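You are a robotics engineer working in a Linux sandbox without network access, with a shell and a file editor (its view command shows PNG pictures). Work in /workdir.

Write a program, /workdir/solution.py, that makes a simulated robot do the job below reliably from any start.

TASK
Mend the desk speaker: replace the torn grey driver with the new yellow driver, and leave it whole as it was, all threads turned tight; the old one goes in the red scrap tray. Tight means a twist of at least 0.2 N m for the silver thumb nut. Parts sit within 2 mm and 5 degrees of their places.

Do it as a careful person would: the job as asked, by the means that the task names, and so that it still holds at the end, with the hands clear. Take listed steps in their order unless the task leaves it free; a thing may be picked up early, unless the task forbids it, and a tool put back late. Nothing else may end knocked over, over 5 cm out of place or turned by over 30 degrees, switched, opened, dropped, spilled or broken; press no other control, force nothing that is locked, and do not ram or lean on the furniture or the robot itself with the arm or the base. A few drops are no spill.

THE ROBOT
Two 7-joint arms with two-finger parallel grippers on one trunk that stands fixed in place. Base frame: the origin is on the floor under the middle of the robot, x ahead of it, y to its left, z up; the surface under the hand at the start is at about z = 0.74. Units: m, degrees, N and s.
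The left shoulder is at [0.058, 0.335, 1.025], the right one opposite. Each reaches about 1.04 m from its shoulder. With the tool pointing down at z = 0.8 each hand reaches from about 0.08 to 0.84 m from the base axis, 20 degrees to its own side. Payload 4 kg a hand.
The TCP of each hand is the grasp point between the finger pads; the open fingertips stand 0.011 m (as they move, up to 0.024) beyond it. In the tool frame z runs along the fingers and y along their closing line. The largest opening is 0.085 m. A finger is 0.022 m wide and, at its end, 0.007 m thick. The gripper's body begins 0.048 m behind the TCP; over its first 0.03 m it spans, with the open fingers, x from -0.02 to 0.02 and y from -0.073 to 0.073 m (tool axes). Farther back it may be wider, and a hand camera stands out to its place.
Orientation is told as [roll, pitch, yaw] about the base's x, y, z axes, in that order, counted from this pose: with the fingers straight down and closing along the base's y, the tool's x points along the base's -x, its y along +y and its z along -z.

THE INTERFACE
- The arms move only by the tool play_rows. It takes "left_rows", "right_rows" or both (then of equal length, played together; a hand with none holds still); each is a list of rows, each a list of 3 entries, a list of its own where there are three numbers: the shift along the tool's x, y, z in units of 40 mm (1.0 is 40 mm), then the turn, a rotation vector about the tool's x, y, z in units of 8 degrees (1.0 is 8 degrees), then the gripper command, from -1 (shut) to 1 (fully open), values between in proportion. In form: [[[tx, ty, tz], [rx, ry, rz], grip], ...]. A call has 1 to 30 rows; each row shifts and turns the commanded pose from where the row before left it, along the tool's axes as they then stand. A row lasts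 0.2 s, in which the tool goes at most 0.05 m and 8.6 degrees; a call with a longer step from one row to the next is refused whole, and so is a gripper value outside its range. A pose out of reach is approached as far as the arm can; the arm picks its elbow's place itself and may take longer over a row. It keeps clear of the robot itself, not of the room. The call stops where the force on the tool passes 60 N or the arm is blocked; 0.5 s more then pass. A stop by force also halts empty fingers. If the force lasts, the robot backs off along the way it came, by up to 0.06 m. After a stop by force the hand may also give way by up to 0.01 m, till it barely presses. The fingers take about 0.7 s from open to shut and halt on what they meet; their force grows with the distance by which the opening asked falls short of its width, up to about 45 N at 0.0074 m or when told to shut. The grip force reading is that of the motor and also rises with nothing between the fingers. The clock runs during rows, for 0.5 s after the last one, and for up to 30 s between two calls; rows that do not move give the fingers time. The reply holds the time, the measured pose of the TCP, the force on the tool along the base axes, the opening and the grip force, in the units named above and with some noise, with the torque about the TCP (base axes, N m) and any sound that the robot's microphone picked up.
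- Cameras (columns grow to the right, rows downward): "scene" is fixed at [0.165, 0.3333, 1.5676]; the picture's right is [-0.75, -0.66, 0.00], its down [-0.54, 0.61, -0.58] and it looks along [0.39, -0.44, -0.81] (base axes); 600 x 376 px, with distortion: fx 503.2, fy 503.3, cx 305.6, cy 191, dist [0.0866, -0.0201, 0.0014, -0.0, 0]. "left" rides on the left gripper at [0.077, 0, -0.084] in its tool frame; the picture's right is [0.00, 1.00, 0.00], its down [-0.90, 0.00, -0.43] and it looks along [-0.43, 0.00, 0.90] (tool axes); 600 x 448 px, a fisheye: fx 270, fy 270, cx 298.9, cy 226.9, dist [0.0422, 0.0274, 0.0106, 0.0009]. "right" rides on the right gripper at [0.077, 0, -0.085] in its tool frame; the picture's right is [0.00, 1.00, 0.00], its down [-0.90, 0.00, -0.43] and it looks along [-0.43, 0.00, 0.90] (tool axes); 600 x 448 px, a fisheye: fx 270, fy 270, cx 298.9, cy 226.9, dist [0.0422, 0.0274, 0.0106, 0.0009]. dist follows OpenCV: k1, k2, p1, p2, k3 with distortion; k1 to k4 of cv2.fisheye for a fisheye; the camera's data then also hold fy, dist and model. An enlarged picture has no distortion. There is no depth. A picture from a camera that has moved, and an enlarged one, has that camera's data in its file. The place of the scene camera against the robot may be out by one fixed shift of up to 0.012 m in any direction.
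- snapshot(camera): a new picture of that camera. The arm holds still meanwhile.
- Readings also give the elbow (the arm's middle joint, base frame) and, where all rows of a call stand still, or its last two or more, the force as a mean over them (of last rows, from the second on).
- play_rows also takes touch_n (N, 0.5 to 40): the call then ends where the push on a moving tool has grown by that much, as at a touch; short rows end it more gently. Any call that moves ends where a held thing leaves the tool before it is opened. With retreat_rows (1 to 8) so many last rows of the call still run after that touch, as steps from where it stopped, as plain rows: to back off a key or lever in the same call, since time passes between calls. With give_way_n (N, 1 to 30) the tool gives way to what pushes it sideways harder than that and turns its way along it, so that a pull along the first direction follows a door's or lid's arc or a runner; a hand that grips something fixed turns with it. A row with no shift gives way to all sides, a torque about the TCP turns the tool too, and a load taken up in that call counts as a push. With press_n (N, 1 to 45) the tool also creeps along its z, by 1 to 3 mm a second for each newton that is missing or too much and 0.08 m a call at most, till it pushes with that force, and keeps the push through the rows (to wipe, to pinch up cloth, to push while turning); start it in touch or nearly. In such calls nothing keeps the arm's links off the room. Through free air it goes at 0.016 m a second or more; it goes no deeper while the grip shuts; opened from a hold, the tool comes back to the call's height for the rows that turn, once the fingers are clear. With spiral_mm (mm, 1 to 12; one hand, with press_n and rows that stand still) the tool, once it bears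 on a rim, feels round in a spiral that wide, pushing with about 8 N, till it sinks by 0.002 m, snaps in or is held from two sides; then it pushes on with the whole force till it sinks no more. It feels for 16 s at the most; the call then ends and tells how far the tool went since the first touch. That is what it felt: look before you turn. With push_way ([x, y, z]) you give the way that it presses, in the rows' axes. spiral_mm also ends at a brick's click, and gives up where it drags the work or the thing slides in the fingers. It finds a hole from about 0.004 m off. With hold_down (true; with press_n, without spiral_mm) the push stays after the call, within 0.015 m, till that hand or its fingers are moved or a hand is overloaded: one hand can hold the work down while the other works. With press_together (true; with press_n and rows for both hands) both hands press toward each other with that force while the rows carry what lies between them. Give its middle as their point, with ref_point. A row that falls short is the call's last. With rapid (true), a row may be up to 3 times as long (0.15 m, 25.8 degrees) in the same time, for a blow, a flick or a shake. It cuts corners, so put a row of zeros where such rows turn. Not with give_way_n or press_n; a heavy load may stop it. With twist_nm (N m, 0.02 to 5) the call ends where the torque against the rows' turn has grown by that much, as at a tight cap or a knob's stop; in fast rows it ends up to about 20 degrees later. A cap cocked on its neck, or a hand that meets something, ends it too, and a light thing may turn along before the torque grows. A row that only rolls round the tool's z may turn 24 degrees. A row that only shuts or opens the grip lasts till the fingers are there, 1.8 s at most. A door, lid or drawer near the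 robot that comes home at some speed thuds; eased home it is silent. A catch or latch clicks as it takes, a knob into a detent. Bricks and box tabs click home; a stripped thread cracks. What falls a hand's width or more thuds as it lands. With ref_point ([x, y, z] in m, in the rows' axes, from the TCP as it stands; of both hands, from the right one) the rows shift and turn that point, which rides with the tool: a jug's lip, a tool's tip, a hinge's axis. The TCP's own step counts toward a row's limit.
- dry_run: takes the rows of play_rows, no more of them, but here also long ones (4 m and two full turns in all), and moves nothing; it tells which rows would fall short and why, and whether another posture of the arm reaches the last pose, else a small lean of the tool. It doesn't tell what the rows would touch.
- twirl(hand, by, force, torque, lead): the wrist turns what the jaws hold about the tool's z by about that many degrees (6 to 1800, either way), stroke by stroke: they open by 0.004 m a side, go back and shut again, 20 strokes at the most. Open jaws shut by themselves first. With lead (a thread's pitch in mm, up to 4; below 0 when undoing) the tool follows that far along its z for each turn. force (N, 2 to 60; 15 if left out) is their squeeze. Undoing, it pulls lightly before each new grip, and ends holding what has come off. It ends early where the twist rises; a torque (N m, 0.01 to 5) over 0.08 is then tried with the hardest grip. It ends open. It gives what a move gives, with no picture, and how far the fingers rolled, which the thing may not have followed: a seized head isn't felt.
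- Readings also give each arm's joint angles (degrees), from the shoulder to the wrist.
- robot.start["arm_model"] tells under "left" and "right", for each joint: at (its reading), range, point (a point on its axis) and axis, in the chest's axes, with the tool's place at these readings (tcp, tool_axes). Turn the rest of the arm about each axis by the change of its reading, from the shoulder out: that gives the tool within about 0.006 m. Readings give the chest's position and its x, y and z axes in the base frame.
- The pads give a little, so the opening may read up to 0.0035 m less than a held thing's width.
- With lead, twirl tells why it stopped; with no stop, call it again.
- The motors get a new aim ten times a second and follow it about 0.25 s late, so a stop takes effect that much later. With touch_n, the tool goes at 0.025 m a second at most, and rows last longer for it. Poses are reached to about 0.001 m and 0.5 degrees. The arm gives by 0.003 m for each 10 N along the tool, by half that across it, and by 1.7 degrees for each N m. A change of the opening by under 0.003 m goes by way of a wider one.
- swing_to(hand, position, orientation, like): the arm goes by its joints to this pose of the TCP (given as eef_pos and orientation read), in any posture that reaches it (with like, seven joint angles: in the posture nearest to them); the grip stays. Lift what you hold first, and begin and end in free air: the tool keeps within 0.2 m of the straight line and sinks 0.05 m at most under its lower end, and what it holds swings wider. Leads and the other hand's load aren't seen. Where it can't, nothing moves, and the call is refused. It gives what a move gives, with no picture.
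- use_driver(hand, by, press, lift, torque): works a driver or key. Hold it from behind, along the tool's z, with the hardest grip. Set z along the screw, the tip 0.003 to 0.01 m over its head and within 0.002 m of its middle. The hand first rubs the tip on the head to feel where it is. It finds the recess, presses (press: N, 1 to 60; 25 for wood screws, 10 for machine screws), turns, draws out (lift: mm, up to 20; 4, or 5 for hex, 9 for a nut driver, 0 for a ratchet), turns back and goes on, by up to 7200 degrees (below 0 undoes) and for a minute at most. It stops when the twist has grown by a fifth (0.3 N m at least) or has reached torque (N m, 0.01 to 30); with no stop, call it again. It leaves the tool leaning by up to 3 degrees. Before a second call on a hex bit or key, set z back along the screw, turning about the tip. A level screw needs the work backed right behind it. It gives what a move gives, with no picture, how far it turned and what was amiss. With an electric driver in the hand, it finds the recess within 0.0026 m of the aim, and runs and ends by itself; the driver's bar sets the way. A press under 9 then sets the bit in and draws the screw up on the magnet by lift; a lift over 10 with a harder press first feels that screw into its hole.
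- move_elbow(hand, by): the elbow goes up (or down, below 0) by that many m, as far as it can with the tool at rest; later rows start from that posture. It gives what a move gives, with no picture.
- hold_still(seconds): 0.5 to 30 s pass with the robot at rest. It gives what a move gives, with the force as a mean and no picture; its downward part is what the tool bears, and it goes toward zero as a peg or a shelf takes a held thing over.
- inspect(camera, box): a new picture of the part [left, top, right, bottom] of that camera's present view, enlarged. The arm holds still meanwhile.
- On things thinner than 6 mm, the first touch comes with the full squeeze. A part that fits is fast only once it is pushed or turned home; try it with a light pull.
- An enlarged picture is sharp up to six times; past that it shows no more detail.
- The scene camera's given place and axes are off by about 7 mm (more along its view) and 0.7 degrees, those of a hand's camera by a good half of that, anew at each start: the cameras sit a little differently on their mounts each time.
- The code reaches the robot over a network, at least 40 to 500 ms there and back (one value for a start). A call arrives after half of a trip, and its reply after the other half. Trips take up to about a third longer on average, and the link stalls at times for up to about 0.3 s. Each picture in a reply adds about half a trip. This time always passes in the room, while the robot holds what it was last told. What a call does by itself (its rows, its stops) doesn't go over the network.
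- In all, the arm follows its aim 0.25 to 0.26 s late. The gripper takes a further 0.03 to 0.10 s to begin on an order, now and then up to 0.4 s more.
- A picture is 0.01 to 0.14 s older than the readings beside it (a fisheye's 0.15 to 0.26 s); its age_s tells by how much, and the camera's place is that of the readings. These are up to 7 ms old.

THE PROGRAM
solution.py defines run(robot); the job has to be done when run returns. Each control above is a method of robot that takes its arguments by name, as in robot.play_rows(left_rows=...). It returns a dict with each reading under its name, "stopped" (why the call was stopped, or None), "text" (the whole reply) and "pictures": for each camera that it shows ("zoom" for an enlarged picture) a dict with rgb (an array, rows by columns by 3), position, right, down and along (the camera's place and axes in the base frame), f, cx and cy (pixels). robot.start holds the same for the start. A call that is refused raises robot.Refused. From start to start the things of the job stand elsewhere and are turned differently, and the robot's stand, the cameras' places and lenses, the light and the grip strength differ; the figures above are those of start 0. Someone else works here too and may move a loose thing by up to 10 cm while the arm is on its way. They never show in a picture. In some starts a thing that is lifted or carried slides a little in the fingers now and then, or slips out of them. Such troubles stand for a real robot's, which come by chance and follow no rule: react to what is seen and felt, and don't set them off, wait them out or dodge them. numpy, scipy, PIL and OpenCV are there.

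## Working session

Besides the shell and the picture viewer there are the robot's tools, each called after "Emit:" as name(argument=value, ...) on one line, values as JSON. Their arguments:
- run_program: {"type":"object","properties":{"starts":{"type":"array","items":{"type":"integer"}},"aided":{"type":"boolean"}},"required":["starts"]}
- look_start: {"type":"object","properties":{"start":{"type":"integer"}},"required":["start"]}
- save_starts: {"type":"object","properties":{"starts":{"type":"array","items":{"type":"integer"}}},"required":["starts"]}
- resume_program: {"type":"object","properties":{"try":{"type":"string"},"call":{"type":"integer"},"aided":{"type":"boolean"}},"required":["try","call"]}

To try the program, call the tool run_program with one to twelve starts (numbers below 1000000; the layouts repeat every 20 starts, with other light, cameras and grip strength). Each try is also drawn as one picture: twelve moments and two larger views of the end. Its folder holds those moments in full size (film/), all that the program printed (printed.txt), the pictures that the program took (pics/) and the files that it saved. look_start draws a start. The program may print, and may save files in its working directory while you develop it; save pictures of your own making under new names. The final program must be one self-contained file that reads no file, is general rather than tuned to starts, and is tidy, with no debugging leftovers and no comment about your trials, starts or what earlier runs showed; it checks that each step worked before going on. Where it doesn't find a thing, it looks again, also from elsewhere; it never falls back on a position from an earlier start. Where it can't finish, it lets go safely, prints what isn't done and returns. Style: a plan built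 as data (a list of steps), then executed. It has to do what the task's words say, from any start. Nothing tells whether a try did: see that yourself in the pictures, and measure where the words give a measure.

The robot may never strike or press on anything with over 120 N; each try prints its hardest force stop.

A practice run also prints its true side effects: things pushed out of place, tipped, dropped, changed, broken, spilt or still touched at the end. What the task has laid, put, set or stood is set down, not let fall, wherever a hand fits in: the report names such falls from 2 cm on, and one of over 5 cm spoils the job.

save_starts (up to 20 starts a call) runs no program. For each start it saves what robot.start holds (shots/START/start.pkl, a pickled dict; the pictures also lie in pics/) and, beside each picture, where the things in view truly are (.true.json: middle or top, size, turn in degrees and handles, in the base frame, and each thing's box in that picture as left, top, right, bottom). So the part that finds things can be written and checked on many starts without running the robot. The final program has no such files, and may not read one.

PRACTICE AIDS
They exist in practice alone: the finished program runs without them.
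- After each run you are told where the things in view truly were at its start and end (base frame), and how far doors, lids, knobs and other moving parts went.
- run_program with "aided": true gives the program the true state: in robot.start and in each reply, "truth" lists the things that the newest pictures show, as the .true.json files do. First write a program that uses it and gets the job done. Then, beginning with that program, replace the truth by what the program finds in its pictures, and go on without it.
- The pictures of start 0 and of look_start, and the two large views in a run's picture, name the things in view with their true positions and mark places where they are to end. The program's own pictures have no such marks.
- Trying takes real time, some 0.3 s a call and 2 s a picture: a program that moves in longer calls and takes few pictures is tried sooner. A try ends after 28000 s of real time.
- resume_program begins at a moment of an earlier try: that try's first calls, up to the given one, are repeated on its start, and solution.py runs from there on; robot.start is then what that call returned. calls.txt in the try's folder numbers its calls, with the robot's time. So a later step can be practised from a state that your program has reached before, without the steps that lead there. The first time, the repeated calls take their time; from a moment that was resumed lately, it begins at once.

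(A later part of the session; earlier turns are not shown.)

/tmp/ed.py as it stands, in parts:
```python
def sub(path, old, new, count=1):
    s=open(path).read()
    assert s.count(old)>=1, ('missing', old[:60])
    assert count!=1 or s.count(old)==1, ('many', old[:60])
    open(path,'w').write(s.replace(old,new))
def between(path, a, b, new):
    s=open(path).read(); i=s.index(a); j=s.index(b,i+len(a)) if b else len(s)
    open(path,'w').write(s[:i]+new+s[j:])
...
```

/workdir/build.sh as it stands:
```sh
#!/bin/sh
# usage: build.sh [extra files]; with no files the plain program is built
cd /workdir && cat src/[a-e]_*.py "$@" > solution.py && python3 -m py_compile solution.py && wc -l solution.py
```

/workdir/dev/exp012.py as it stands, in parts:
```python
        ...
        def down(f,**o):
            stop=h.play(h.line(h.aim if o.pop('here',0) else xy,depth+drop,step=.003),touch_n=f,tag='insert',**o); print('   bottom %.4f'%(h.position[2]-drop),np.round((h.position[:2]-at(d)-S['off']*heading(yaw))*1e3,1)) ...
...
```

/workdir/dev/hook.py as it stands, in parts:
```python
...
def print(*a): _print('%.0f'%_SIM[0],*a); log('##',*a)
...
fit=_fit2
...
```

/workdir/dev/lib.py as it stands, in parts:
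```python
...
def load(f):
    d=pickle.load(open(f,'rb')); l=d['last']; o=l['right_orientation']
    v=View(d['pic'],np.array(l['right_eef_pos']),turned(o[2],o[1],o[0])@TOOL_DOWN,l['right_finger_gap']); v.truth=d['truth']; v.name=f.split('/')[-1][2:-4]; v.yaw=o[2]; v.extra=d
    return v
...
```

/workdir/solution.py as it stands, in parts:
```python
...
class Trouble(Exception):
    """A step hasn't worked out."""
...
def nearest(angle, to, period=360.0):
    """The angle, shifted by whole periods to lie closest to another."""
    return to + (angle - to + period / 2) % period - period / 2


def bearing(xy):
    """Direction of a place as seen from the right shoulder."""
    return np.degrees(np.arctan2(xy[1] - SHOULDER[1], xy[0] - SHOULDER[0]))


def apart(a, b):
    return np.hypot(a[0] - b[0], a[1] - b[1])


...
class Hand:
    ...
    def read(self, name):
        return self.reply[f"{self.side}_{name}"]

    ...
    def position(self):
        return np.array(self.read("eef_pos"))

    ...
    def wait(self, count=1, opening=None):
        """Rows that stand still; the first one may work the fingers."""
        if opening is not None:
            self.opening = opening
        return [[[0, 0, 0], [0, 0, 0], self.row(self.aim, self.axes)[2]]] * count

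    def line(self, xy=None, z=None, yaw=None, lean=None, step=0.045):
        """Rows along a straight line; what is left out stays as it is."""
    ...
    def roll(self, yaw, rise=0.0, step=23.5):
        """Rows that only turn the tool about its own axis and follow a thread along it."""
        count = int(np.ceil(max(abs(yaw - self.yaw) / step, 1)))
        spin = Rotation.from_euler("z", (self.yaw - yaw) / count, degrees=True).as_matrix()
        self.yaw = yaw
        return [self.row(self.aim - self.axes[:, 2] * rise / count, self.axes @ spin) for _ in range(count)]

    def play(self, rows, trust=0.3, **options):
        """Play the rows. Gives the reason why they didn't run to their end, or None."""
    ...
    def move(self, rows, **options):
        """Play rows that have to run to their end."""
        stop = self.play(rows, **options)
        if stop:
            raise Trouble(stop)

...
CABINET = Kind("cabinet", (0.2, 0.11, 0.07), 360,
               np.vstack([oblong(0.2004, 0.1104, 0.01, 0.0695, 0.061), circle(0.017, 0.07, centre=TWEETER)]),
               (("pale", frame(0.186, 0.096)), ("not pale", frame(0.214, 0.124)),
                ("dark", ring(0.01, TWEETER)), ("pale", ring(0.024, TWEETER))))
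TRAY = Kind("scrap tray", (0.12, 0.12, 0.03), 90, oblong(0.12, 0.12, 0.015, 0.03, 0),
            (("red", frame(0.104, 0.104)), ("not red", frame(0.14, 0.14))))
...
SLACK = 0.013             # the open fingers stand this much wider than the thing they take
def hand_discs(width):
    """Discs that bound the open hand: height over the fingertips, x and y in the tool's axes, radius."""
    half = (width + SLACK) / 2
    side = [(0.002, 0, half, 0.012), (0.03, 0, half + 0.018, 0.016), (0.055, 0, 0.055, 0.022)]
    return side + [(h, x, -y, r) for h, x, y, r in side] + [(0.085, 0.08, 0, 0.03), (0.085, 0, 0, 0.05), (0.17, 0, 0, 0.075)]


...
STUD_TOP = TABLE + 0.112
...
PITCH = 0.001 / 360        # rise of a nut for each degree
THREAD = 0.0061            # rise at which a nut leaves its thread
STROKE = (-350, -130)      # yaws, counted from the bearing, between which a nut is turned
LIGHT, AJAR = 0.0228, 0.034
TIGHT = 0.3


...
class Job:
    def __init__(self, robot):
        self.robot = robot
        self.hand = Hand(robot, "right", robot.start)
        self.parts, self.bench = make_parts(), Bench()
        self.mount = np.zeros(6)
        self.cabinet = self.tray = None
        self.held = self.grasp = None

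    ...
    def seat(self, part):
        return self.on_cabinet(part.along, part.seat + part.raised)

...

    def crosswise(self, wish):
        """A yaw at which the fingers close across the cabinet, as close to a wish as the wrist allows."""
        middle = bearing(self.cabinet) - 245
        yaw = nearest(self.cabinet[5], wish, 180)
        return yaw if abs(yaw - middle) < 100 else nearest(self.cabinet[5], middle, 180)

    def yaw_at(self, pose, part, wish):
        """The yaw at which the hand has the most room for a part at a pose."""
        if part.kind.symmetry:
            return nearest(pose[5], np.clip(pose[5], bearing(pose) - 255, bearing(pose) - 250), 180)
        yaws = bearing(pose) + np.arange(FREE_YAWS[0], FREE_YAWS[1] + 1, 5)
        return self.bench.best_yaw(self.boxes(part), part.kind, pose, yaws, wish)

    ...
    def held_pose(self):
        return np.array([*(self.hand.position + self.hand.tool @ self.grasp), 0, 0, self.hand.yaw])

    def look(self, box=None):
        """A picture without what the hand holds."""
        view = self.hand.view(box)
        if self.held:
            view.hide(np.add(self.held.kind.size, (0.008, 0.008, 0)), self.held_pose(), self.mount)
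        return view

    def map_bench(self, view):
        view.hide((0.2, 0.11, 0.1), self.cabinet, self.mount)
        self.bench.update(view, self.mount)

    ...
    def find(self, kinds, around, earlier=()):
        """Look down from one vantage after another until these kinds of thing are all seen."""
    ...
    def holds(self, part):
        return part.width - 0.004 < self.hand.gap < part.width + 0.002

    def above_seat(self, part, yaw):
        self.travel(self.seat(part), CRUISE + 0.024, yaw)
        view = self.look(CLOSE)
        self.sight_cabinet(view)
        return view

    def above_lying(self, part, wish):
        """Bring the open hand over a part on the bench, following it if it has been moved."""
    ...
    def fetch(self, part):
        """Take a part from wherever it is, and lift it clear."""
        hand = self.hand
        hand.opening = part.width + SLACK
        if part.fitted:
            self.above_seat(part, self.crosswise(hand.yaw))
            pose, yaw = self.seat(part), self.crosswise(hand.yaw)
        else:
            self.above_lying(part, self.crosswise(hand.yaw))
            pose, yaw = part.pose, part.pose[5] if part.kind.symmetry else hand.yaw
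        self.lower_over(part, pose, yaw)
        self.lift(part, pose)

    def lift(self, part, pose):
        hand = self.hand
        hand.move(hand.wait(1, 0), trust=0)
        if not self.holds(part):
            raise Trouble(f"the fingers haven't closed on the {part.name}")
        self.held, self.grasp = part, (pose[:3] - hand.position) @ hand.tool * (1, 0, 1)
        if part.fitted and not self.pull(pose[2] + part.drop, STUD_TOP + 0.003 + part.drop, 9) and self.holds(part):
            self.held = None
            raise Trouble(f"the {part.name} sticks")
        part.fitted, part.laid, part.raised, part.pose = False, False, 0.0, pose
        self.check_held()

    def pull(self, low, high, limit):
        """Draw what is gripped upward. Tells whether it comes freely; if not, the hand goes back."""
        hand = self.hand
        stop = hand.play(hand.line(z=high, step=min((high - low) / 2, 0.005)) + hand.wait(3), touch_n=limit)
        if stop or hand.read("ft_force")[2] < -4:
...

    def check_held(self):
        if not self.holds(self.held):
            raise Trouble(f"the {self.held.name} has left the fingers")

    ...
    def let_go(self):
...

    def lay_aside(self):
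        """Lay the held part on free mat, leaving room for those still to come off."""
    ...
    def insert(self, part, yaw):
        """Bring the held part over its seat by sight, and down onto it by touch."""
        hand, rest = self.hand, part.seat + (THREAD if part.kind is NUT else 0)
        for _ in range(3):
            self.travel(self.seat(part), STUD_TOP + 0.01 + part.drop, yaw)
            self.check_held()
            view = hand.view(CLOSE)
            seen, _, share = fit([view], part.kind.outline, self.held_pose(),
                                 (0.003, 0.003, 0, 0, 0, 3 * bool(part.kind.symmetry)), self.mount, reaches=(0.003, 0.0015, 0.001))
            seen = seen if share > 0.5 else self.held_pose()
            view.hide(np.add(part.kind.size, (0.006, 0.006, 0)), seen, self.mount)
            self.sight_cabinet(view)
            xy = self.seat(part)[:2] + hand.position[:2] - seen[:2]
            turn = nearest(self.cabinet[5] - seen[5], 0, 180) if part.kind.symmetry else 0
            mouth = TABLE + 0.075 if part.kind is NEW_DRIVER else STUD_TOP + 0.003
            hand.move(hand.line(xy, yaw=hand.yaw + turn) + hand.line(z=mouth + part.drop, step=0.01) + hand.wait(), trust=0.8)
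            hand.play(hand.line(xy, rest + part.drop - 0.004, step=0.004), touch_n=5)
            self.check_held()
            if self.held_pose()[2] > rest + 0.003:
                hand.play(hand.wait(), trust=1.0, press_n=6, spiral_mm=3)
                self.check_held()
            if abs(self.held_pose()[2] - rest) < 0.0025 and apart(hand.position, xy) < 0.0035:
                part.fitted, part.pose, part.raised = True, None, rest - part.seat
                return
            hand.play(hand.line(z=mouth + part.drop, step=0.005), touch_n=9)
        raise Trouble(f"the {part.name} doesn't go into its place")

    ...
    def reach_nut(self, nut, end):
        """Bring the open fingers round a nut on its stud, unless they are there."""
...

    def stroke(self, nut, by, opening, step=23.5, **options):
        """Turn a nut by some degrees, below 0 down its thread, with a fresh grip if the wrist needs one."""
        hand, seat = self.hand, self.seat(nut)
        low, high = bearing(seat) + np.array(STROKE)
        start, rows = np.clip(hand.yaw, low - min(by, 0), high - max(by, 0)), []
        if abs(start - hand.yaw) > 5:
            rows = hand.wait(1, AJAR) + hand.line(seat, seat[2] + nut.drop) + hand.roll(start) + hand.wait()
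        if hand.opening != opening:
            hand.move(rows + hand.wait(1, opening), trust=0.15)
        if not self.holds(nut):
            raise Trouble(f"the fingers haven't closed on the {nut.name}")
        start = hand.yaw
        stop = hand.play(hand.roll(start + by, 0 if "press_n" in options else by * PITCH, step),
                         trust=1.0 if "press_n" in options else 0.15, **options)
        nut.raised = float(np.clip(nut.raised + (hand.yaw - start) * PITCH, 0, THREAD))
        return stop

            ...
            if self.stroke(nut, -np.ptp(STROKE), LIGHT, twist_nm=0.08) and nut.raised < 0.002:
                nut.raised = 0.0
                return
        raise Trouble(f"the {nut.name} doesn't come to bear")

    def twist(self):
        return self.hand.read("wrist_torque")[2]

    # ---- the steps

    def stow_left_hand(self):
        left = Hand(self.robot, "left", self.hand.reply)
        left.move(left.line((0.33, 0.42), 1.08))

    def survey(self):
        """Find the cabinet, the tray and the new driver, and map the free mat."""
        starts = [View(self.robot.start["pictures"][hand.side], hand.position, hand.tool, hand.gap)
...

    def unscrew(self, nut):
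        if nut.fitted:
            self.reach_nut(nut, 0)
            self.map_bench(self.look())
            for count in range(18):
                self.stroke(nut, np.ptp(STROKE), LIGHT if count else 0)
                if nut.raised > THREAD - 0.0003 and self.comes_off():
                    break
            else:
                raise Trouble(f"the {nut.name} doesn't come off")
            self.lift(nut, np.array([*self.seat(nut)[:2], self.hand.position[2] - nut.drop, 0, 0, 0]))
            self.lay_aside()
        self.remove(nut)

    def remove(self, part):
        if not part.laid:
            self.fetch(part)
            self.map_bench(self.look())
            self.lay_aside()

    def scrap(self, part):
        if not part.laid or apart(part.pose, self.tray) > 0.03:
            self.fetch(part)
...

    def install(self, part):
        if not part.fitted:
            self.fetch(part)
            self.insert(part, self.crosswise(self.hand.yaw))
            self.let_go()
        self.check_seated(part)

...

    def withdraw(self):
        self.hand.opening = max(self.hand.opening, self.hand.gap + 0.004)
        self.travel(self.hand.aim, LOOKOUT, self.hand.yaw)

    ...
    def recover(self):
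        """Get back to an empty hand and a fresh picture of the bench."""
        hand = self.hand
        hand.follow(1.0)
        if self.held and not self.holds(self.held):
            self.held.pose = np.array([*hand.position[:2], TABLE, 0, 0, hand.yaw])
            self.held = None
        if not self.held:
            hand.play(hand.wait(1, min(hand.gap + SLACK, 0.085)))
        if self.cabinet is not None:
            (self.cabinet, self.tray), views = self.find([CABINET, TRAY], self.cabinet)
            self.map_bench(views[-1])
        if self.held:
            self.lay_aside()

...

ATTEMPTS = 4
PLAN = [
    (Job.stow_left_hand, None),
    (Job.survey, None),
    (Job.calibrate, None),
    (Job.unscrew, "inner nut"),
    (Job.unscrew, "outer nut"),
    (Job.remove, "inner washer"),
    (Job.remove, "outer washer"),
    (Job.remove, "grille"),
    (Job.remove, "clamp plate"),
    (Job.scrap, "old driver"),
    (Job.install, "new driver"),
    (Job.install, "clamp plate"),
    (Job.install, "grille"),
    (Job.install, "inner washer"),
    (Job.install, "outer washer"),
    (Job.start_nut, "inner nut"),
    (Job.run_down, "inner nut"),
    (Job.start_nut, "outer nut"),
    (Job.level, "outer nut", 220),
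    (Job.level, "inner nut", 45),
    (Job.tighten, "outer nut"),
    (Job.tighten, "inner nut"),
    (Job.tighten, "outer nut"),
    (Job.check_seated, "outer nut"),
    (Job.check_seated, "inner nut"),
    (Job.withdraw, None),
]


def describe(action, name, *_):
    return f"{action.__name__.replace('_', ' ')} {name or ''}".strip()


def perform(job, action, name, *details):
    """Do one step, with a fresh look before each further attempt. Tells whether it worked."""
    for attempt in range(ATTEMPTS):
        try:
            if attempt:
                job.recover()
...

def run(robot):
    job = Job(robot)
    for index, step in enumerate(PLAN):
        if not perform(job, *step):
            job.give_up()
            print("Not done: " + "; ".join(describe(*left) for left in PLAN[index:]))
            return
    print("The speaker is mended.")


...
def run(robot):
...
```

```bash
cd /workdir/dev && python3 - <<'E'
import pickle,glob,numpy as np
for f in sorted(glob.glob('/workdir/runs/022_start5/z_*.pkl')):
    d=pickle.load(open(f,'rb'))
    if not any(k in d['step'] for k in ('start nut','run down','level','tighten','check')): continue
    print(f.split('/')[-1],d['step'],[(t['name'].split()[-2][:5]+t['name'].split()[-1][:3],t['foot_top_z'],t['tilt']) for t in d['truth'] if any(k in t['name'] for k in ('silver','clamp','washer'))])
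E
cd ..; awk '/== start nut inner/,0' runs/022_start5/log.txt | grep -v "view\|search\|travel\|lower_over\|fit" | sed -E 's/\[ *0\.[0-9]+ +-?0\.[0-9]+ +(0\.[0-9]+) *\]/\1/; s/ e \[[^]]*\] \[[^]]*\]//; s/ j7.* el -?[0-9.]+//' | cut -c1-110 | head -75
```

```text
z_198_above_lying.pkl start nut inner nut [('clamppla', [0.818, 0.822], 0), ('silvegri', [0.822, 0.831], 0), ('rubbewas', [0.831, 0.84], 0), ('rubbewas', [0.831, 0.84], 0), ('thumbnut', [0.74, 0.754], 0), ('thumbnut', [0.74, 0.754], 0)]
z_203_insert.pkl start nut inner nut [('clamppla', [0.818, 0.822], 0), ('silvegri', [0.822, 0.831], 0), ('rubbewas', [0.831, 0.84], 0), ('rubbewas', [0.831, 0.84], 0), ('thumbnut', [0.74, 0.754], 0), ('thumbnut', [0.866, 0.88], 0)]
z_239_above_lying.pkl start nut outer nut [('clamppla', [0.816, 0.827], 3), ('silvegri', [0.82, 0.836], 3), ('rubbewas', [0.835, 0.845], 3), ('rubbewas', [0.829, 0.839], 3), ('thumbnut', [0.74, 0.754], 0), ('thumbnut', [0.839, 0.853], 0)]
z_244_insert.pkl start nut outer nut [('clamppla', [0.816, 0.827], 3), ('silvegri', [0.82, 0.836], 3), ('rubbewas', [0.835, 0.845], 3), ('rubbewas', [0.829, 0.839], 3), ('thumbnut', [0.86, 0.875], 1), ('thumbnut', [0.839, 0.853], 0)]
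z_288_find.pkl level outer nut [('clamppla', [0.816, 0.827], 3), ('silvegri', [0.82, 0.836], 3), ('rubbewas', [0.834, 0.845], 2), ('rubbewas', [0.829, 0.839], 3), ('thumbnut', [0.844, 0.858], 0), ('thumbnut', [0.839, 0.853], 0)]
z_290_above_seat.pkl level outer nut [('clamppla', [0.816, 0.827], 3), ('silvegri', [0.82, 0.836], 3), ('rubbewas', [0.834, 0.845], 2), ('rubbewas', [0.829, 0.839], 3), ('thumbnut', [0.844, 0.858], 0), ('thumbnut', [0.839, 0.853], 0)]
z_323_find.pkl level outer nut [('clamppla', [0.816, 0.827], 3), ('silvegri', [0.82, 0.836], 3), ('rubbewas', [0.834, 0.844], 2), ('rubbewas', [0.829, 0.839], 3), ('thumbnut', [0.844, 0.858], 0), ('thumbnut', [0.839, 0.853], 0)]
z_325_above_seat.pkl level outer nut [('clamppla', [0.816, 0.827], 3), ('silvegri', [0.82, 0.836], 3), ('rubbewas', [0.834, 0.844], 2), ('rubbewas', [0.829, 0.839], 3), ('thumbnut', [0.844, 0.858], 0), ('thumbnut', [0.839, 0.853], 0)]
z_357_find.pkl level outer nut [('clamppla', [0.816, 0.827], 3), ('silvegri', [0.82, 0.836], 3), ('rubbewas', [0.834, 0.844], 2), ('rubbewas', [0.829, 0.839], 3), ('thumbnut', [0.844, 0.858], 0), ('thumbnut', [0.839, 0.853], 0)]
z_359_above_seat.pkl level outer nut [('clamppla', [0.816, 0.827], 3), ('silvegri', [0.82, 0.836], 3), ('rubbewas', [0.834, 0.844], 2), ('rubbewas', [0.829, 0.839], 3), ('thumbnut', [0.844, 0.858], 0), ('thumbnut', [0.839, 0.853], 0)]
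z_392_find.pkl level outer nut [('clamppla', [0.816, 0.827], 3), ('silvegri', [0.82, 0.836], 3), ('rubbewas', [0.834, 0.844], 2), ('rubbewas', [0.829, 0.839], 3), ('thumbnut', [0.844, 0.858], 0), ('thumbnut', [0.839, 0.853], 0)]
== start nut inner nut sim 444 real 753
201 lift        451.6 0.764 y-237 F [-0.1, 0.5, 1.0] T -0.04 g 0.0251 45.3  
204 insert      457.9 0.8805 y-114 F [0.4, 0.2, 0.1] T 0.02 g 0.0251 45.0  
205 insert      459.2 0.8747 y-114 F [0.4, 0.3, 0.6] T 0.0 g 0.0251 45.4 STOP  the force on the tool changed b
206 insert      465.7 0.8698 y-114 F [-1.2, -0.7, 0.9] T 0.03 g 0.0251 45.8 STOP  it sank and bears again, or 
207 stroke      466.6 0.8697 y-114 F [-1.6, 0.8, 0.1] T -0.03 g 0.0251 11.8  
208 stroke      472.9 0.8687 y-334 F [0.7, 3.1, 2.9] T 0.01 g 0.0251 10.8  
209 stroke      478.2 0.8703 y-114 F [0.7, 1.4, 0.4] T -0.01 g 0.0259 12.0  
210 stroke      484.6 0.8677 y-334 F [1.1, 3.1, 1.9] T 0.03 g 0.0251 9.2  
211 pull        487.0 0.869 y-334 F [-0.6, 0.6, -2.6] T -0.04 g 0.0251 10.4  
212 start_nut   487.9 0.8694 y-334 F [-0.2, -0.9, -3.1] T 0.02 g 0.0251 9.4  
213 stroke      493.4 0.8737 y-114 F [2.7, -1.0, -0.2] T -0.01 g 0.0259 13.4  
214 stroke      499.7 0.8718 y-334 F [2.1, 0.5, 2.6] T 0.0 g 0.0253 10.9  
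215 pull        501.4 0.8718 y-334 F [2.7, -1.2, -0.8] T 0.02 g 0.0253 11.2  
216 start_nut   502.8 0.8718 y-334 F [-0.3, -3.4, 0.7] T -0.03 g 0.0253 11.1 STOP  the force on the tool chang
217 stroke      508.3 0.8719 y-114 F [-2.5, 0.2, 0.9] T -0.05 g 0.0258 12.8  
218 stroke      514.7 0.8697 y-334 F [-3.9, -3.3, 0.9] T 0.01 g 0.0252 10.7  
219 pull        515.8 0.8697 y-335 F [2.6, -0.6, -0.1] T 0.04 g 0.0252 10.6 STOP  the force on the tool change
220 pull        516.7 0.8697 y-335 F [2.7, 0.8, 0.6] T -0.01 g 0.0252 10.8  
== run down inner nut sim 517 real 876
221 stroke      522.2 0.8717 y-114 F [4.9, -0.9, -1.1] T -0.03 g 0.0261 12.9  
222 stroke      525.5 0.8695 y-334 F [-1.1, -5.0, 0.2] T 0.01 g 0.0252 10.7  
223 stroke      530.8 0.8711 y-114 F [-2.9, 1.1, -0.5] T 0.0 g 0.0259 12.7  
224 stroke      534.7 0.8694 y-334 F [-5.8, -2.3, 0.0] T 0.02 g 0.0253 11.6  
225 stroke      540.4 0.8699 y-114 F [1.9, -0.7, 0.6] T -0.01 g 0.0262 13.0  
226 stroke      543.9 0.8678 y-334 F [2.4, -4.8, -1.1] T 0.0 g 0.0252 11.1  
227 stroke      550.3 0.8671 y-114 F [-0.6, -0.4, 5.1] T -0.05 g 0.0254 13.0  
228 stroke      553.6 0.8642 y-334 F [-1.7, -2.6, -0.5] T 0.01 g 0.0252 10.8  
229 stroke      558.5 0.8669 y-114 F [-3.1, 0.7, -0.1] T 0.01 g 0.0256 12.7  
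230 stroke      561.8 0.8647 y-334 F [-1.9, -1.3, -0.7] T -0.04 g 0.0253 10.5  
231 stroke      566.6 0.8663 y-114 F [-0.3, 2.4, 1.7] T 0.0 g 0.0259 13.2  
232 stroke      570.4 0.8639 y-334 F [-0.5, -4.3, 0.4] T 0.01 g 0.0251 9.8  
233 stroke      575.3 0.8658 y-114 F [-3.1, 0.9, 0.5] T -0.03 g 0.0261 13.7  
234 stroke      580.2 0.8635 y-334 F [-2.2, -2.6, -0.7] T 0.05 g 0.025 10.8  
235 stroke      585.0 0.8654 y-114 F [1.8, -1.7, -0.7] T -0.01 g 0.0257 13.4  
236 stroke      587.7 0.8635 y-208 F [0.3, -0.6, -0.1] T -0.01 g 0.0253 11.5 STOP  the torque grew by the amou
237 run_down    588.8 0.8636 y-208 F [0.6, 0.0, 0.1] T 0.01 g 0.034 0.0  
== start nut outer nut sim 589 real 1006
242 lift        597.3 0.7658 y-311 F [-0.6, -0.7, 0.2] T 0.02 g 0.0253 46.0  
245 insert      604.9 0.8803 y-99 F [0.2, -0.7, 0.2] T -0.05 g 0.0253 45.8  
246 insert      606.4 0.8759 y-99 F [-0.2, -0.4, 0.3] T 0.0 g 0.0253 45.7 STOP  the force on the tool changed 
247 insert      615.5 0.8709 y-99 F [0.4, 0.2, 0.3] T -0.01 g 0.0253 45.5 STOP  it sank and bears again, or is
248 stroke      616.8 0.8708 y-99 F [0.0, -0.2, -0.2] T -0.04 g 0.0253 11.6  
249 stroke      623.3 0.8697 y-319 F [-0.3, -4.0, 1.0] T 0.0 g 0.0253 11.5  
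250 stroke      629.0 0.8708 y-99 F [-5.6, 1.5, 0.0] T -0.01 g 0.0253 10.2  
251 stroke      635.3 0.868 y-319 F [-5.7, -2.0, 1.2] T 0.03 g 0.0253 9.2  
252 pull        637.0 0.8695 y-319 F [-0.7, 1.8, -0.5] T 0.01 g 0.0253 9.3  
253 start_nut   637.9 0.8695 y-319 F [-1.2, 1.3, -0.8] T 0.01 g 0.0253 8.8  
254 stroke      643.3 0.8731 y-99 F [-0.4, 0.8, 0.4] T -0.01 g 0.0255 13.3  
255 stroke      649.8 0.8694 y-319 F [-5.0, 0.5, 4.5] T 0.05 g 0.0249 11.2  
256 pull        651.1 0.8694 y-319 F [-0.6, 2.2, 0.3] T -0.07 g 0.0249 11.0 STOP  the force on the tool change
257 pull        652.0 0.8694 y-319 F [2.4, 1.6, -0.3] T 0.03 g 0.0249 10.9  
== level outer nut sim 652 real 1118
258 stroke      657.5 0.8713 y-99 F [3.8, -1.4, -0.4] T 0.01 g 0.0253 13.5  
259 stroke      658.7 0.8703 y-117 F [-2.4, -1.0, 0.2] T 0.0 g 0.0252 12.0 STOP  the torque grew by the amount
260 stroke      661.1 0.8715 y-99 F [-3.2, -0.1, 3.2] T 0.03 g 0.0259 13.0  
261 stroke      662.4 0.8698 y-123 F [0.4, 0.7, -0.1] T -0.01 g 0.0251 10.6 STOP  the torque grew by the amoun
262 stroke      664.9 0.8704 y-99 F [2.0, -0.9, 0.3] T 0.02 g 0.0255 13.2  
263 stroke      665.8 0.8695 y-102 F [-1.0, -3.4, -0.1] T -0.05 g 0.0252 12.3 STOP  the torque grew by the amo
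264 stroke      666.8 0.8691 y-106 F [-0.1, 1.2, -0.8] T -0.01 g 0.0252 10.8 STOP  the torque grew by the amou
265 stroke      669.0 0.8709 y-99 F [-0.1, -0.8, 0.3] T 0.0 g 0.0259 13.1  
266 stroke      670.1 0.87 y-111 F [-1.0, -0.9, 1.3] T -0.05 g 0.0253 12.0 STOP  the torque grew by the amount
267 stroke      672.5 0.8718 y-99 F [-3.4, 1.6, -0.1] T 0.01 g 0.0259 13.1  
268 stroke      673.6 0.8701 y-118 F [0.0, 0.4, 0.5] T -0.03 g 0.0252 10.7 STOP  the torque grew by the amount
269 stroke      676.1 0.8717 y-99 F [0.3, -0.4, 0.6] T 0.0 g 0.0258 12.7  
270 stroke      677.0 0.8711 y-102 F [-1.5, 0.8, 1.6] T -0.07 g 0.0255 12.1 STOP  the torque grew by the amoun
271 stroke      678.1 0.8711 y-111 F [-0.6, -0.6, 0.4] T -0.03 g 0.0251 10.8 STOP  the torque grew by the amou
272 stroke      680.4 0.8705 y-99 F [-3.1, -0.9, 1.0] T 0.02 g 0.0261 13.2  
273 stroke      681.6 0.8699 y-116 F [0.0, 0.9, 0.1] T 0.0 g 0.0251 10.9 STOP  the torque grew by the amount a
274 stroke      684.0 0.8709 y-99 F [-1.1, -0.7, 0.8] T 0.0 g 0.026 12.8  
275 stroke      684.9 0.8694 y-102 F [-0.2, -0.2, -0.9] T -0.04 g 0.0253 13.0 STOP  the torque grew by the amo
276 stroke      685.9 0.8691 y-105 F [-0.3, -0.7, 0.2] T -0.04 g 0.0253 12.8 STOP  the torque grew by the amou
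277 stroke      688.1 0.8705 y-99 F [-2.5, 0.6, 1.4] T -0.01 g 0.0255 11.5  
278 stroke      689.2 0.8698 y-111 F [-0.1, 0.8, -0.7] T -0.05 g 0.0251 10.6 STOP  the torque grew by the amou
279 stroke      691.6 0.8714 y-99 F [-2.2, 1.8, 0.8] T 0.01 g 0.0259 13.2  
```

```bash
cd /workdir && grep -H -B3 "held thing left" runs/*/log.txt | grep -v "fit\|view\|search\|##" | sed 's#runs/##; s#/log.txt##' | sed -E 's/ j7.* el -?[0-9.]+//' | cut -c1-200 | head -50; grep -l "held thing left" runs/*/printed.txt
```

```text
020_start1- 16 lift         26.6 [ 0.4466 -0.3354  0.7911] y-316 e [-0.   0.3  0.5] [ 0.  -0.   0.1] F [-0.3, -0.4, 0.9] T 0.05 g 0.0562 48.8  
020_start1: 19 travel       28.8 [ 0.4462 -0.2722  0.9218] y-315 e [  -5.8 -136.6   -0.7] [ 0.3 -0.1 -0.3] F [0.0, 2.0, 0.1] T -0.01 g 0.0 36.5 STOP  the held thing left the tool; the commanded pose i
--
020_start3- 28 lift         44.6 [ 0.3805 -0.0196  0.7907] y-271 e [-0.3  0.2  0.2] [0.  0.  0.2] F [0.7, -0.4, -0.2] T 0.0 g 0.0558 45.0  
020_start3: 31 travel       47.1 [ 0.4285 -0.0683  0.923 ] y-271 e [-61.7  73.6   0.5] [-0.2 -0.1  0.2] F [3.8, -4.3, -0.4] T 0.03 g 0.0 14.5 STOP  the held thing left the tool; the commanded pose is 
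020_start3-      > heard: thud
--
021_start1-138 lower_over  329.5 [0.5088 0.1054 0.8054] y-146 e [-0.6 -0.4 -0.3] [-0.3  0.1  0.2] F [-1.2, 0.2, -0.1] T -0.02 g 0.0693 0.0  
021_start1-139 lower_over  330.7 [0.5095 0.1054 0.7943] y-146 e [ 0.1 -0.4 -0.2] [-0.3  0.1  0.2] F [-0.8, -0.3, -0.4] T -0.05 g 0.0693 0.1  
021_start1-140 lift        332.8 [0.5095 0.1051 0.7943] y-146 e [ 0.1 -0.6 -0.2] [ 0.   0.1 -0.3] F [-0.5, -0.1, 0.3] T 0.01 g 0.056 49.3  
021_start1:141 travel      335.1 [0.5112 0.1008 0.9233] y-146 e [ 0.3 -0.4  0.8] [ 0.2  0.2 -0.2] F [-0.1, -0.9, -0.3] T -0.02 g 0.0001 40.2 STOP  the held thing left the tool; the commanded pose is n
--
022_start13-116 lift        320.3 [ 0.4495 -0.1251  0.8369] y-300 e [-0.  -0.3  0.4] [-0.1  0.  -0.1] F [0.2, 0.3, -0.3] T 0.01 g 0.06 42.0  
022_start13-117 pull        323.3 [ 0.4495 -0.1248  0.8734] y-300 e [-0.   0.  -0.2] [-0.1  0.1 -0.1] F [0.1, 0.4, 0.0] T 0.03 g 0.06 42.6  
022_start13:119 travel      327.1 [ 0.3401 -0.0299  0.7982] y-260 e [ 0.1  0.1 27.6] [-0.4 -0.3 -0.2] F [0.4, 0.0, 0.4] T 0.01 g 0.0 14.9 STOP  the held thing left the tool; the commanded pose is now 
--
022_start3- 41 pull        117.8 [ 0.4897 -0.1872  0.8768] y-111 e [0.  1.  0.1] [0.2 0.  0. ] F [0.7, 1.8, 0.6] T 0.03 g 0.0255 15.1  
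022_start3- 42 lift        118.9 [ 0.4893 -0.1877  0.8773] y-111 e [-0.4  0.2  0.6] [ 0.2 -0.1  0. ] F [1.6, 1.1, 1.0] T -0.01 g 0.0255 43.1  
022_start3- 43 pull        120.7 [ 0.4894 -0.1882  0.8808] y-111 e [-0.3 -0.3  0.2] [ 0.2  0.  -0.1] F [-0.3, -0.5, 0.7] T 0.01 g 0.0255 42.5  
022_start3: 44 travel      125.4 [ 0.3987 -0.3101  0.8479] y-280 e [-1.3 -0.1 70.3] [-0.2  0.4 -0.1] F [1.3, 0.1, 0.5] T 0.01 g 0.0 36.4 STOP  the held thing left the tool; the commanded pose is now t
022_start3-      > heard: thud
runs/017_start10/printed.txt
runs/020_start1/printed.txt
runs/020_start3/printed.txt
runs/021_start1/printed.txt
runs/022_start13/printed.txt
runs/022_start3/printed.txt
```

```bash
cd /workdir/dev && cat ed.py && python3 - <<'E'
from ed import *
sub(D,'''    """Discs that bound the open hand: height over the fingertips, x and y in the tool's axes, radius."""
    half = (width + SLACK) / 2
    side = [(0.002, 0, half, 0.012), (0.03, 0, half + 0.018, 0.016), (0.055, 0, 0.055, 0.022)]
    return side + [(h, x, -y, r) for h, x, y, r in side] + [(0.085, 0.08, 0, 0.03), (0.085, 0, 0, 0.05), (0.17, 0, 0, 0.075)]
''','''    """Discs that bound the open hand and its line of sight: height over the fingertips, x and y in the tool's axes, radius."""
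    half = (width + SLACK) / 2
    side = [(0.002, 0, half, 0.012), (0.03, 0, half + 0.018, 0.016), (0.055, 0, 0.055, 0.022)]
    middle = [(0.03, 0.02, 0, 0.012), (0.06, 0.04, 0, 0.015), (0.085, 0.08, 0, 0.03), (0.085, 0, 0, 0.05), (0.17, 0, 0, 0.075)]
    return side + [(h, x, -y, r) for h, x, y, r in side] + middle
''')
sub(E,'''LIGHT, AJAR = 0.0228, 0.034
TIGHT = 0.3
''','''SPAN = STROKE[1] - STROKE[0]
HARD, LIGHT, AJAR = 0.0, 0.0225, 0.034  # openings asked of the fingers at a nut
LOAD = 0.006               # aiming this much too low leans on a nut, so that the cabinet can't turn along
TIGHT = 0.24               # the twist that is asked for, and the reading's noise
''')
sub(E,'''        self.cabinet = self.tray = None
''','''        self.cabinet = self.tray = self.across = None
''')
sub(E,"part.seat + part.raised)","part.seat + np.clip(part.raised, 0, THREAD))")
between(E,"    def crosswise(self, wish):","    def yaw_at(",'''    def crosswise(self):
        """The yaw at which the fingers close across the cabinet; always the same one of the two."""
        self.across = nearest(self.cabinet[5], bearing(self.cabinet) - 245 if self.across is None else self.across, 180)
        return self.across

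''')
sub(E,'''            self.above_seat(part, self.crosswise(hand.yaw))
            pose, yaw = self.seat(part), self.crosswise(hand.yaw)
        else:
            self.above_lying(part, self.crosswise(hand.yaw))
''','''            self.above_seat(part, self.crosswise())
            pose, yaw = self.seat(part), self.crosswise()
        else:
            self.above_lying(part, self.crosswise())
''')
between(E,"    def lift(self, part, pose):","    def check_held(self):",'''    def lift(self, part, pose):
        hand = self.hand
        hand.move(hand.wait(1, HARD), trust=0)
        if not self.holds(part):
            raise Trouble(f"the fingers haven't closed on the {part.name}")
        self.held, self.grasp = part, (pose[:3] - hand.position) @ hand.tool * (1, 0, 1)
        if part.fitted:
            stop = hand.play(hand.line(z=STUD_TOP + 0.003 + part.drop, step=0.005) + hand.wait(3), touch_n=9)
            if (stop or hand.read("ft_force")[2] < -5) and self.holds(part):
                hand.play(hand.line(z=pose[2] + part.drop, step=0.003), touch_n=20)
                self.held = None
                raise Trouble(f"the {part.name} sticks")
        part.fitted, part.laid, part.raised, part.pose = False, False, 0.0, pose
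        self.check_held()

''')
sub(E,"seen = seen if share > 0.5 else self.held_pose()","seen = seen if share > 0.35 else self.held_pose()")
between(E,"    def stroke(self, nut, by,","    # ---- the steps",'''    def grip_nut(self, nut, by, opening):
        """Close on a nut with room in the wrist to turn it by some degrees."""
        hand, seat = self.hand, self.seat(nut)
        low, high = bearing(seat) + np.array(STROKE)
        start, rows = np.clip(hand.yaw, low - min(by, 0), high - max(by, 0)), []
        if abs(start - hand.yaw) > 5:
            rows = hand.wait(1, AJAR) + hand.line(seat, seat[2] + nut.drop) + hand.roll(start) + hand.wait()
        if hand.opening != opening:
            hand.move(rows + hand.wait(1, opening), trust=0.15)
        if not self.holds(nut):
            raise Trouble(f"the fingers haven't closed on the {nut.name}")

    def stroke(self, nut, by, opening=LIGHT, **options):
        """Turn a nut by some degrees, below 0 down its thread. Tells whether the turn ended early."""
        hand, pressing = self.hand, "press_n" in options
        self.grip_nut(nut, by, opening)
        start = hand.yaw
        stop = hand.play(hand.roll(start + by, 0 if pressing else by * PITCH), trust=1.0 if pressing else 0.15, **options)
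        nut.raised += (hand.yaw - start) * PITCH
        return bool(stop)

    def lean_on(self, depth):
        self.hand.move(self.hand.line(z=self.hand.aim[2] - depth, step=0.002), trust=0)

    def comes_off(self):
        """A light pull, bit by bit: whether the gripped nut follows it."""
        hand, low = self.hand, self.hand.position[2]
        for _ in range(8):
            hand.move(hand.line(z=hand.aim[2] + 0.002) + hand.wait(3), trust=0)
            if hand.read("ft_force")[2] < -4.5:
                break
            if hand.position[2] > low + 0.003:
                return True
        hand.move(hand.line(z=hand.aim[2] - 0.002), trust=0)
        return False

    def bear(self, nut):
        """Turn a nut down until the twist rises. Gives the degrees that this took."""
        self.reach_nut(nut, 1)
        start = nut.raised
        for _ in range(16):
            if self.stroke(nut, -SPAN, twist_nm=0.08):
                turn, nut.raised = (start - nut.raised) / PITCH, 0.0
                return turn
        raise Trouble(f"the {nut.name} doesn't come to bear")

    def ease(self, nut, by):
        """Turn a nut back by some degrees and let go of it."""
        count = int(np.ceil(by / SPAN))
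        for _ in range(count):
            self.stroke(nut, by / count, HARD)
        self.hand.move(self.hand.wait(1, AJAR))

''')
between(E,"    def unscrew(self, nut):","    def remove(self, part):",'''    def unscrew(self, nut):
        hand = self.hand
        if nut.fitted:
            self.reach_nut(nut, 0)
            self.map_bench(self.look())
            self.grip_nut(nut, SPAN, HARD)
            self.lean_on(LOAD)
            hand.move(hand.roll(hand.yaw + 60, step=12), trust=0)
            self.lean_on(-LOAD)
            nut.raised += 60 * PITCH
            self.stroke(nut, SPAN - 60)
            for _ in range(17):
                self.stroke(nut, SPAN)
                if nut.raised > THREAD - 0.0003 and self.comes_off():
                    break
            else:
                raise Trouble(f"the {nut.name} doesn't come off")
            self.lift(nut, np.array([*self.seat(nut)[:2], hand.position[2] - nut.drop, 0, 0, 0]))
            self.lay_aside()
        self.remove(nut)

''')
between(E,"    def install(self, part):","    def withdraw(self):",'''    def sits(self, part):
        """Whether a part is seen in its place on the cabinet."""
        view = self.above_seat(part, self.hand.yaw)
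        seat = self.seat(part)
        seen, _, share = fit([view], part.kind.outline, seat, (0.003, 0.003, 0, 0, 0, 2 * bool(part.kind.symmetry)),
                             self.mount, reaches=(0.003, 0.0015, 0.001))
        return share > 0.3 and apart(seen, seat) < 0.003

    def check(self, part):
        if not self.sits(part):
            raise Trouble(f"the {part.name} doesn't look seated")

    def install(self, part):
        if not (part.fitted and self.sits(part)):
            self.fetch(part)
            self.insert(part, self.crosswise())
            self.let_go()
            self.check(part)

    def start_nut(self, nut):
        """Set a nut on its stud and turn it until the thread holds it."""
        hand = self.hand
        if nut.fitted:
            self.reach_nut(nut, 1)
        else:
            self.fetch(nut)
            self.insert(nut, bearing(self.seat(nut)) + STROKE[1])
            self.held = None
        for _ in range(3):
            for _ in range(2):
                self.stroke(nut, -SPAN, press_n=3)
            if not self.comes_off():
                return
            nut.raised = THREAD
            hand.play(hand.line(z=nut.seat + THREAD + nut.drop - 0.002, step=0.002), touch_n=3)
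        raise Trouble(f"the thread doesn't take the {nut.name}")

    def run_down(self, nut):
        """Turn a nut down to just short of its washer; alone it would tip the plate."""
        self.reach_nut(nut, 1)
        while nut.raised > 0.001:
            if self.stroke(nut, -SPAN, twist_nm=0.08):
                nut.raised = 0.0
                return self.ease(nut, 660)
        self.hand.move(self.hand.wait(1, AJAR))

    def level(self, outer, inner):
        """Bring both nuts close to bearing with the plate level; it rocks on the driver's rim.

        If the inner nut bears soon after the outer one was eased, it has been holding its end down.
        """
        for _ in range(4):
            self.bear(outer)
            self.ease(outer, 220)
            turn = self.bear(inner)
            self.ease(inner, 45 if turn > 100 else 440)
            if 100 < turn < 800:
                return
        raise Trouble("the plate doesn't come level")

    def tighten(self, nut):
        """Turn a nut home in small steps, reading the twist after each."""
        hand, twists = self.hand, [0.0, 0.0]
        self.bear(nut)
        self.grip_nut(nut, -110, HARD)
        self.lean_on(LOAD)
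        while len(twists) < 24 and twists[1] < TIGHT + 0.08:
            hand.move(hand.roll(hand.yaw - 5) + hand.wait(2), trust=0)
            twists = sorted([*twists, hand.read("wrist_torque")[2]], reverse=True)
        self.lean_on(-LOAD / 2)
        hand.move(hand.wait(1, AJAR))
        if twists[1] < TIGHT:
            raise Trouble(f"the {nut.name} doesn't get tight")

''')
sub(E,'''            (self.cabinet, self.tray), views = self.find([CABINET, TRAY], self.cabinet)
            self.map_bench(views[-1])
''','''            (self.cabinet,), views = self.find([CABINET], self.cabinet)
            self.map_bench(views[-1])
''')
between(E,"ATTEMPTS = 4","def run(robot):",'''ATTEMPTS = 4
PLAN = [
    (Job.stow_left_hand,),
    (Job.survey,),
    (Job.calibrate,),
    (Job.unscrew, "inner nut"),
    (Job.unscrew, "outer nut"),
    (Job.remove, "inner washer"),
    (Job.remove, "outer washer"),
    (Job.remove, "grille"),
    (Job.remove, "clamp plate"),
    (Job.scrap, "old driver"),
    (Job.install, "new driver"),
    (Job.install, "clamp plate"),
    (Job.install, "grille"),
    (Job.install, "inner washer"),
    (Job.install, "outer washer"),
    (Job.start_nut, "inner nut"),
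    (Job.run_down, "inner nut"),
    (Job.start_nut, "outer nut"),
    (Job.level, "outer nut", "inner nut"),
    (Job.tighten, "outer nut"),
    (Job.tighten, "inner nut"),
    (Job.check, "inner nut"),
    (Job.check, "outer nut"),
    (Job.withdraw,),
]


def describe(action, *names):
    return f"{action.__name__.replace('_', ' ')} {' and '.join(names)}".strip()


def perform(job, action, *names):
    """Do one step, with a fresh look before each further attempt. Tells whether it worked."""
    for attempt in range(ATTEMPTS):
        try:
            if attempt:
                job.recover()
            action(job, *(job.parts[name] for name in names))
            return True
        except (Trouble, job.robot.Refused) as trouble:
            print(f"{describe(action, *names)}: {trouble}")
    return False


''')
E
cd .. && ./build.sh dev/hook.py && python3 -m pyflakes solution.py 2>/dev/null | head
```

```text
def sub(path, old, new, count=1):
    s=open(path).read()
    assert s.count(old)>=1, ('missing', old[:60])
    assert count!=1 or s.count(old)==1, ('many', old[:60])
    open(path,'w').write(s.replace(old,new))
def between(path, a, b, new):
    s=open(path).read(); i=s.index(a); j=s.index(b,i+len(a)) if b else len(s)
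    open(path,'w').write(s[:i]+new+s[j:])
A,B,C,D,E=['/workdir/src/'+n for n in ('a_core.py','b_hand.py','c_find.py','d_bench.py','e_job.py')]
1129 solution.py
```

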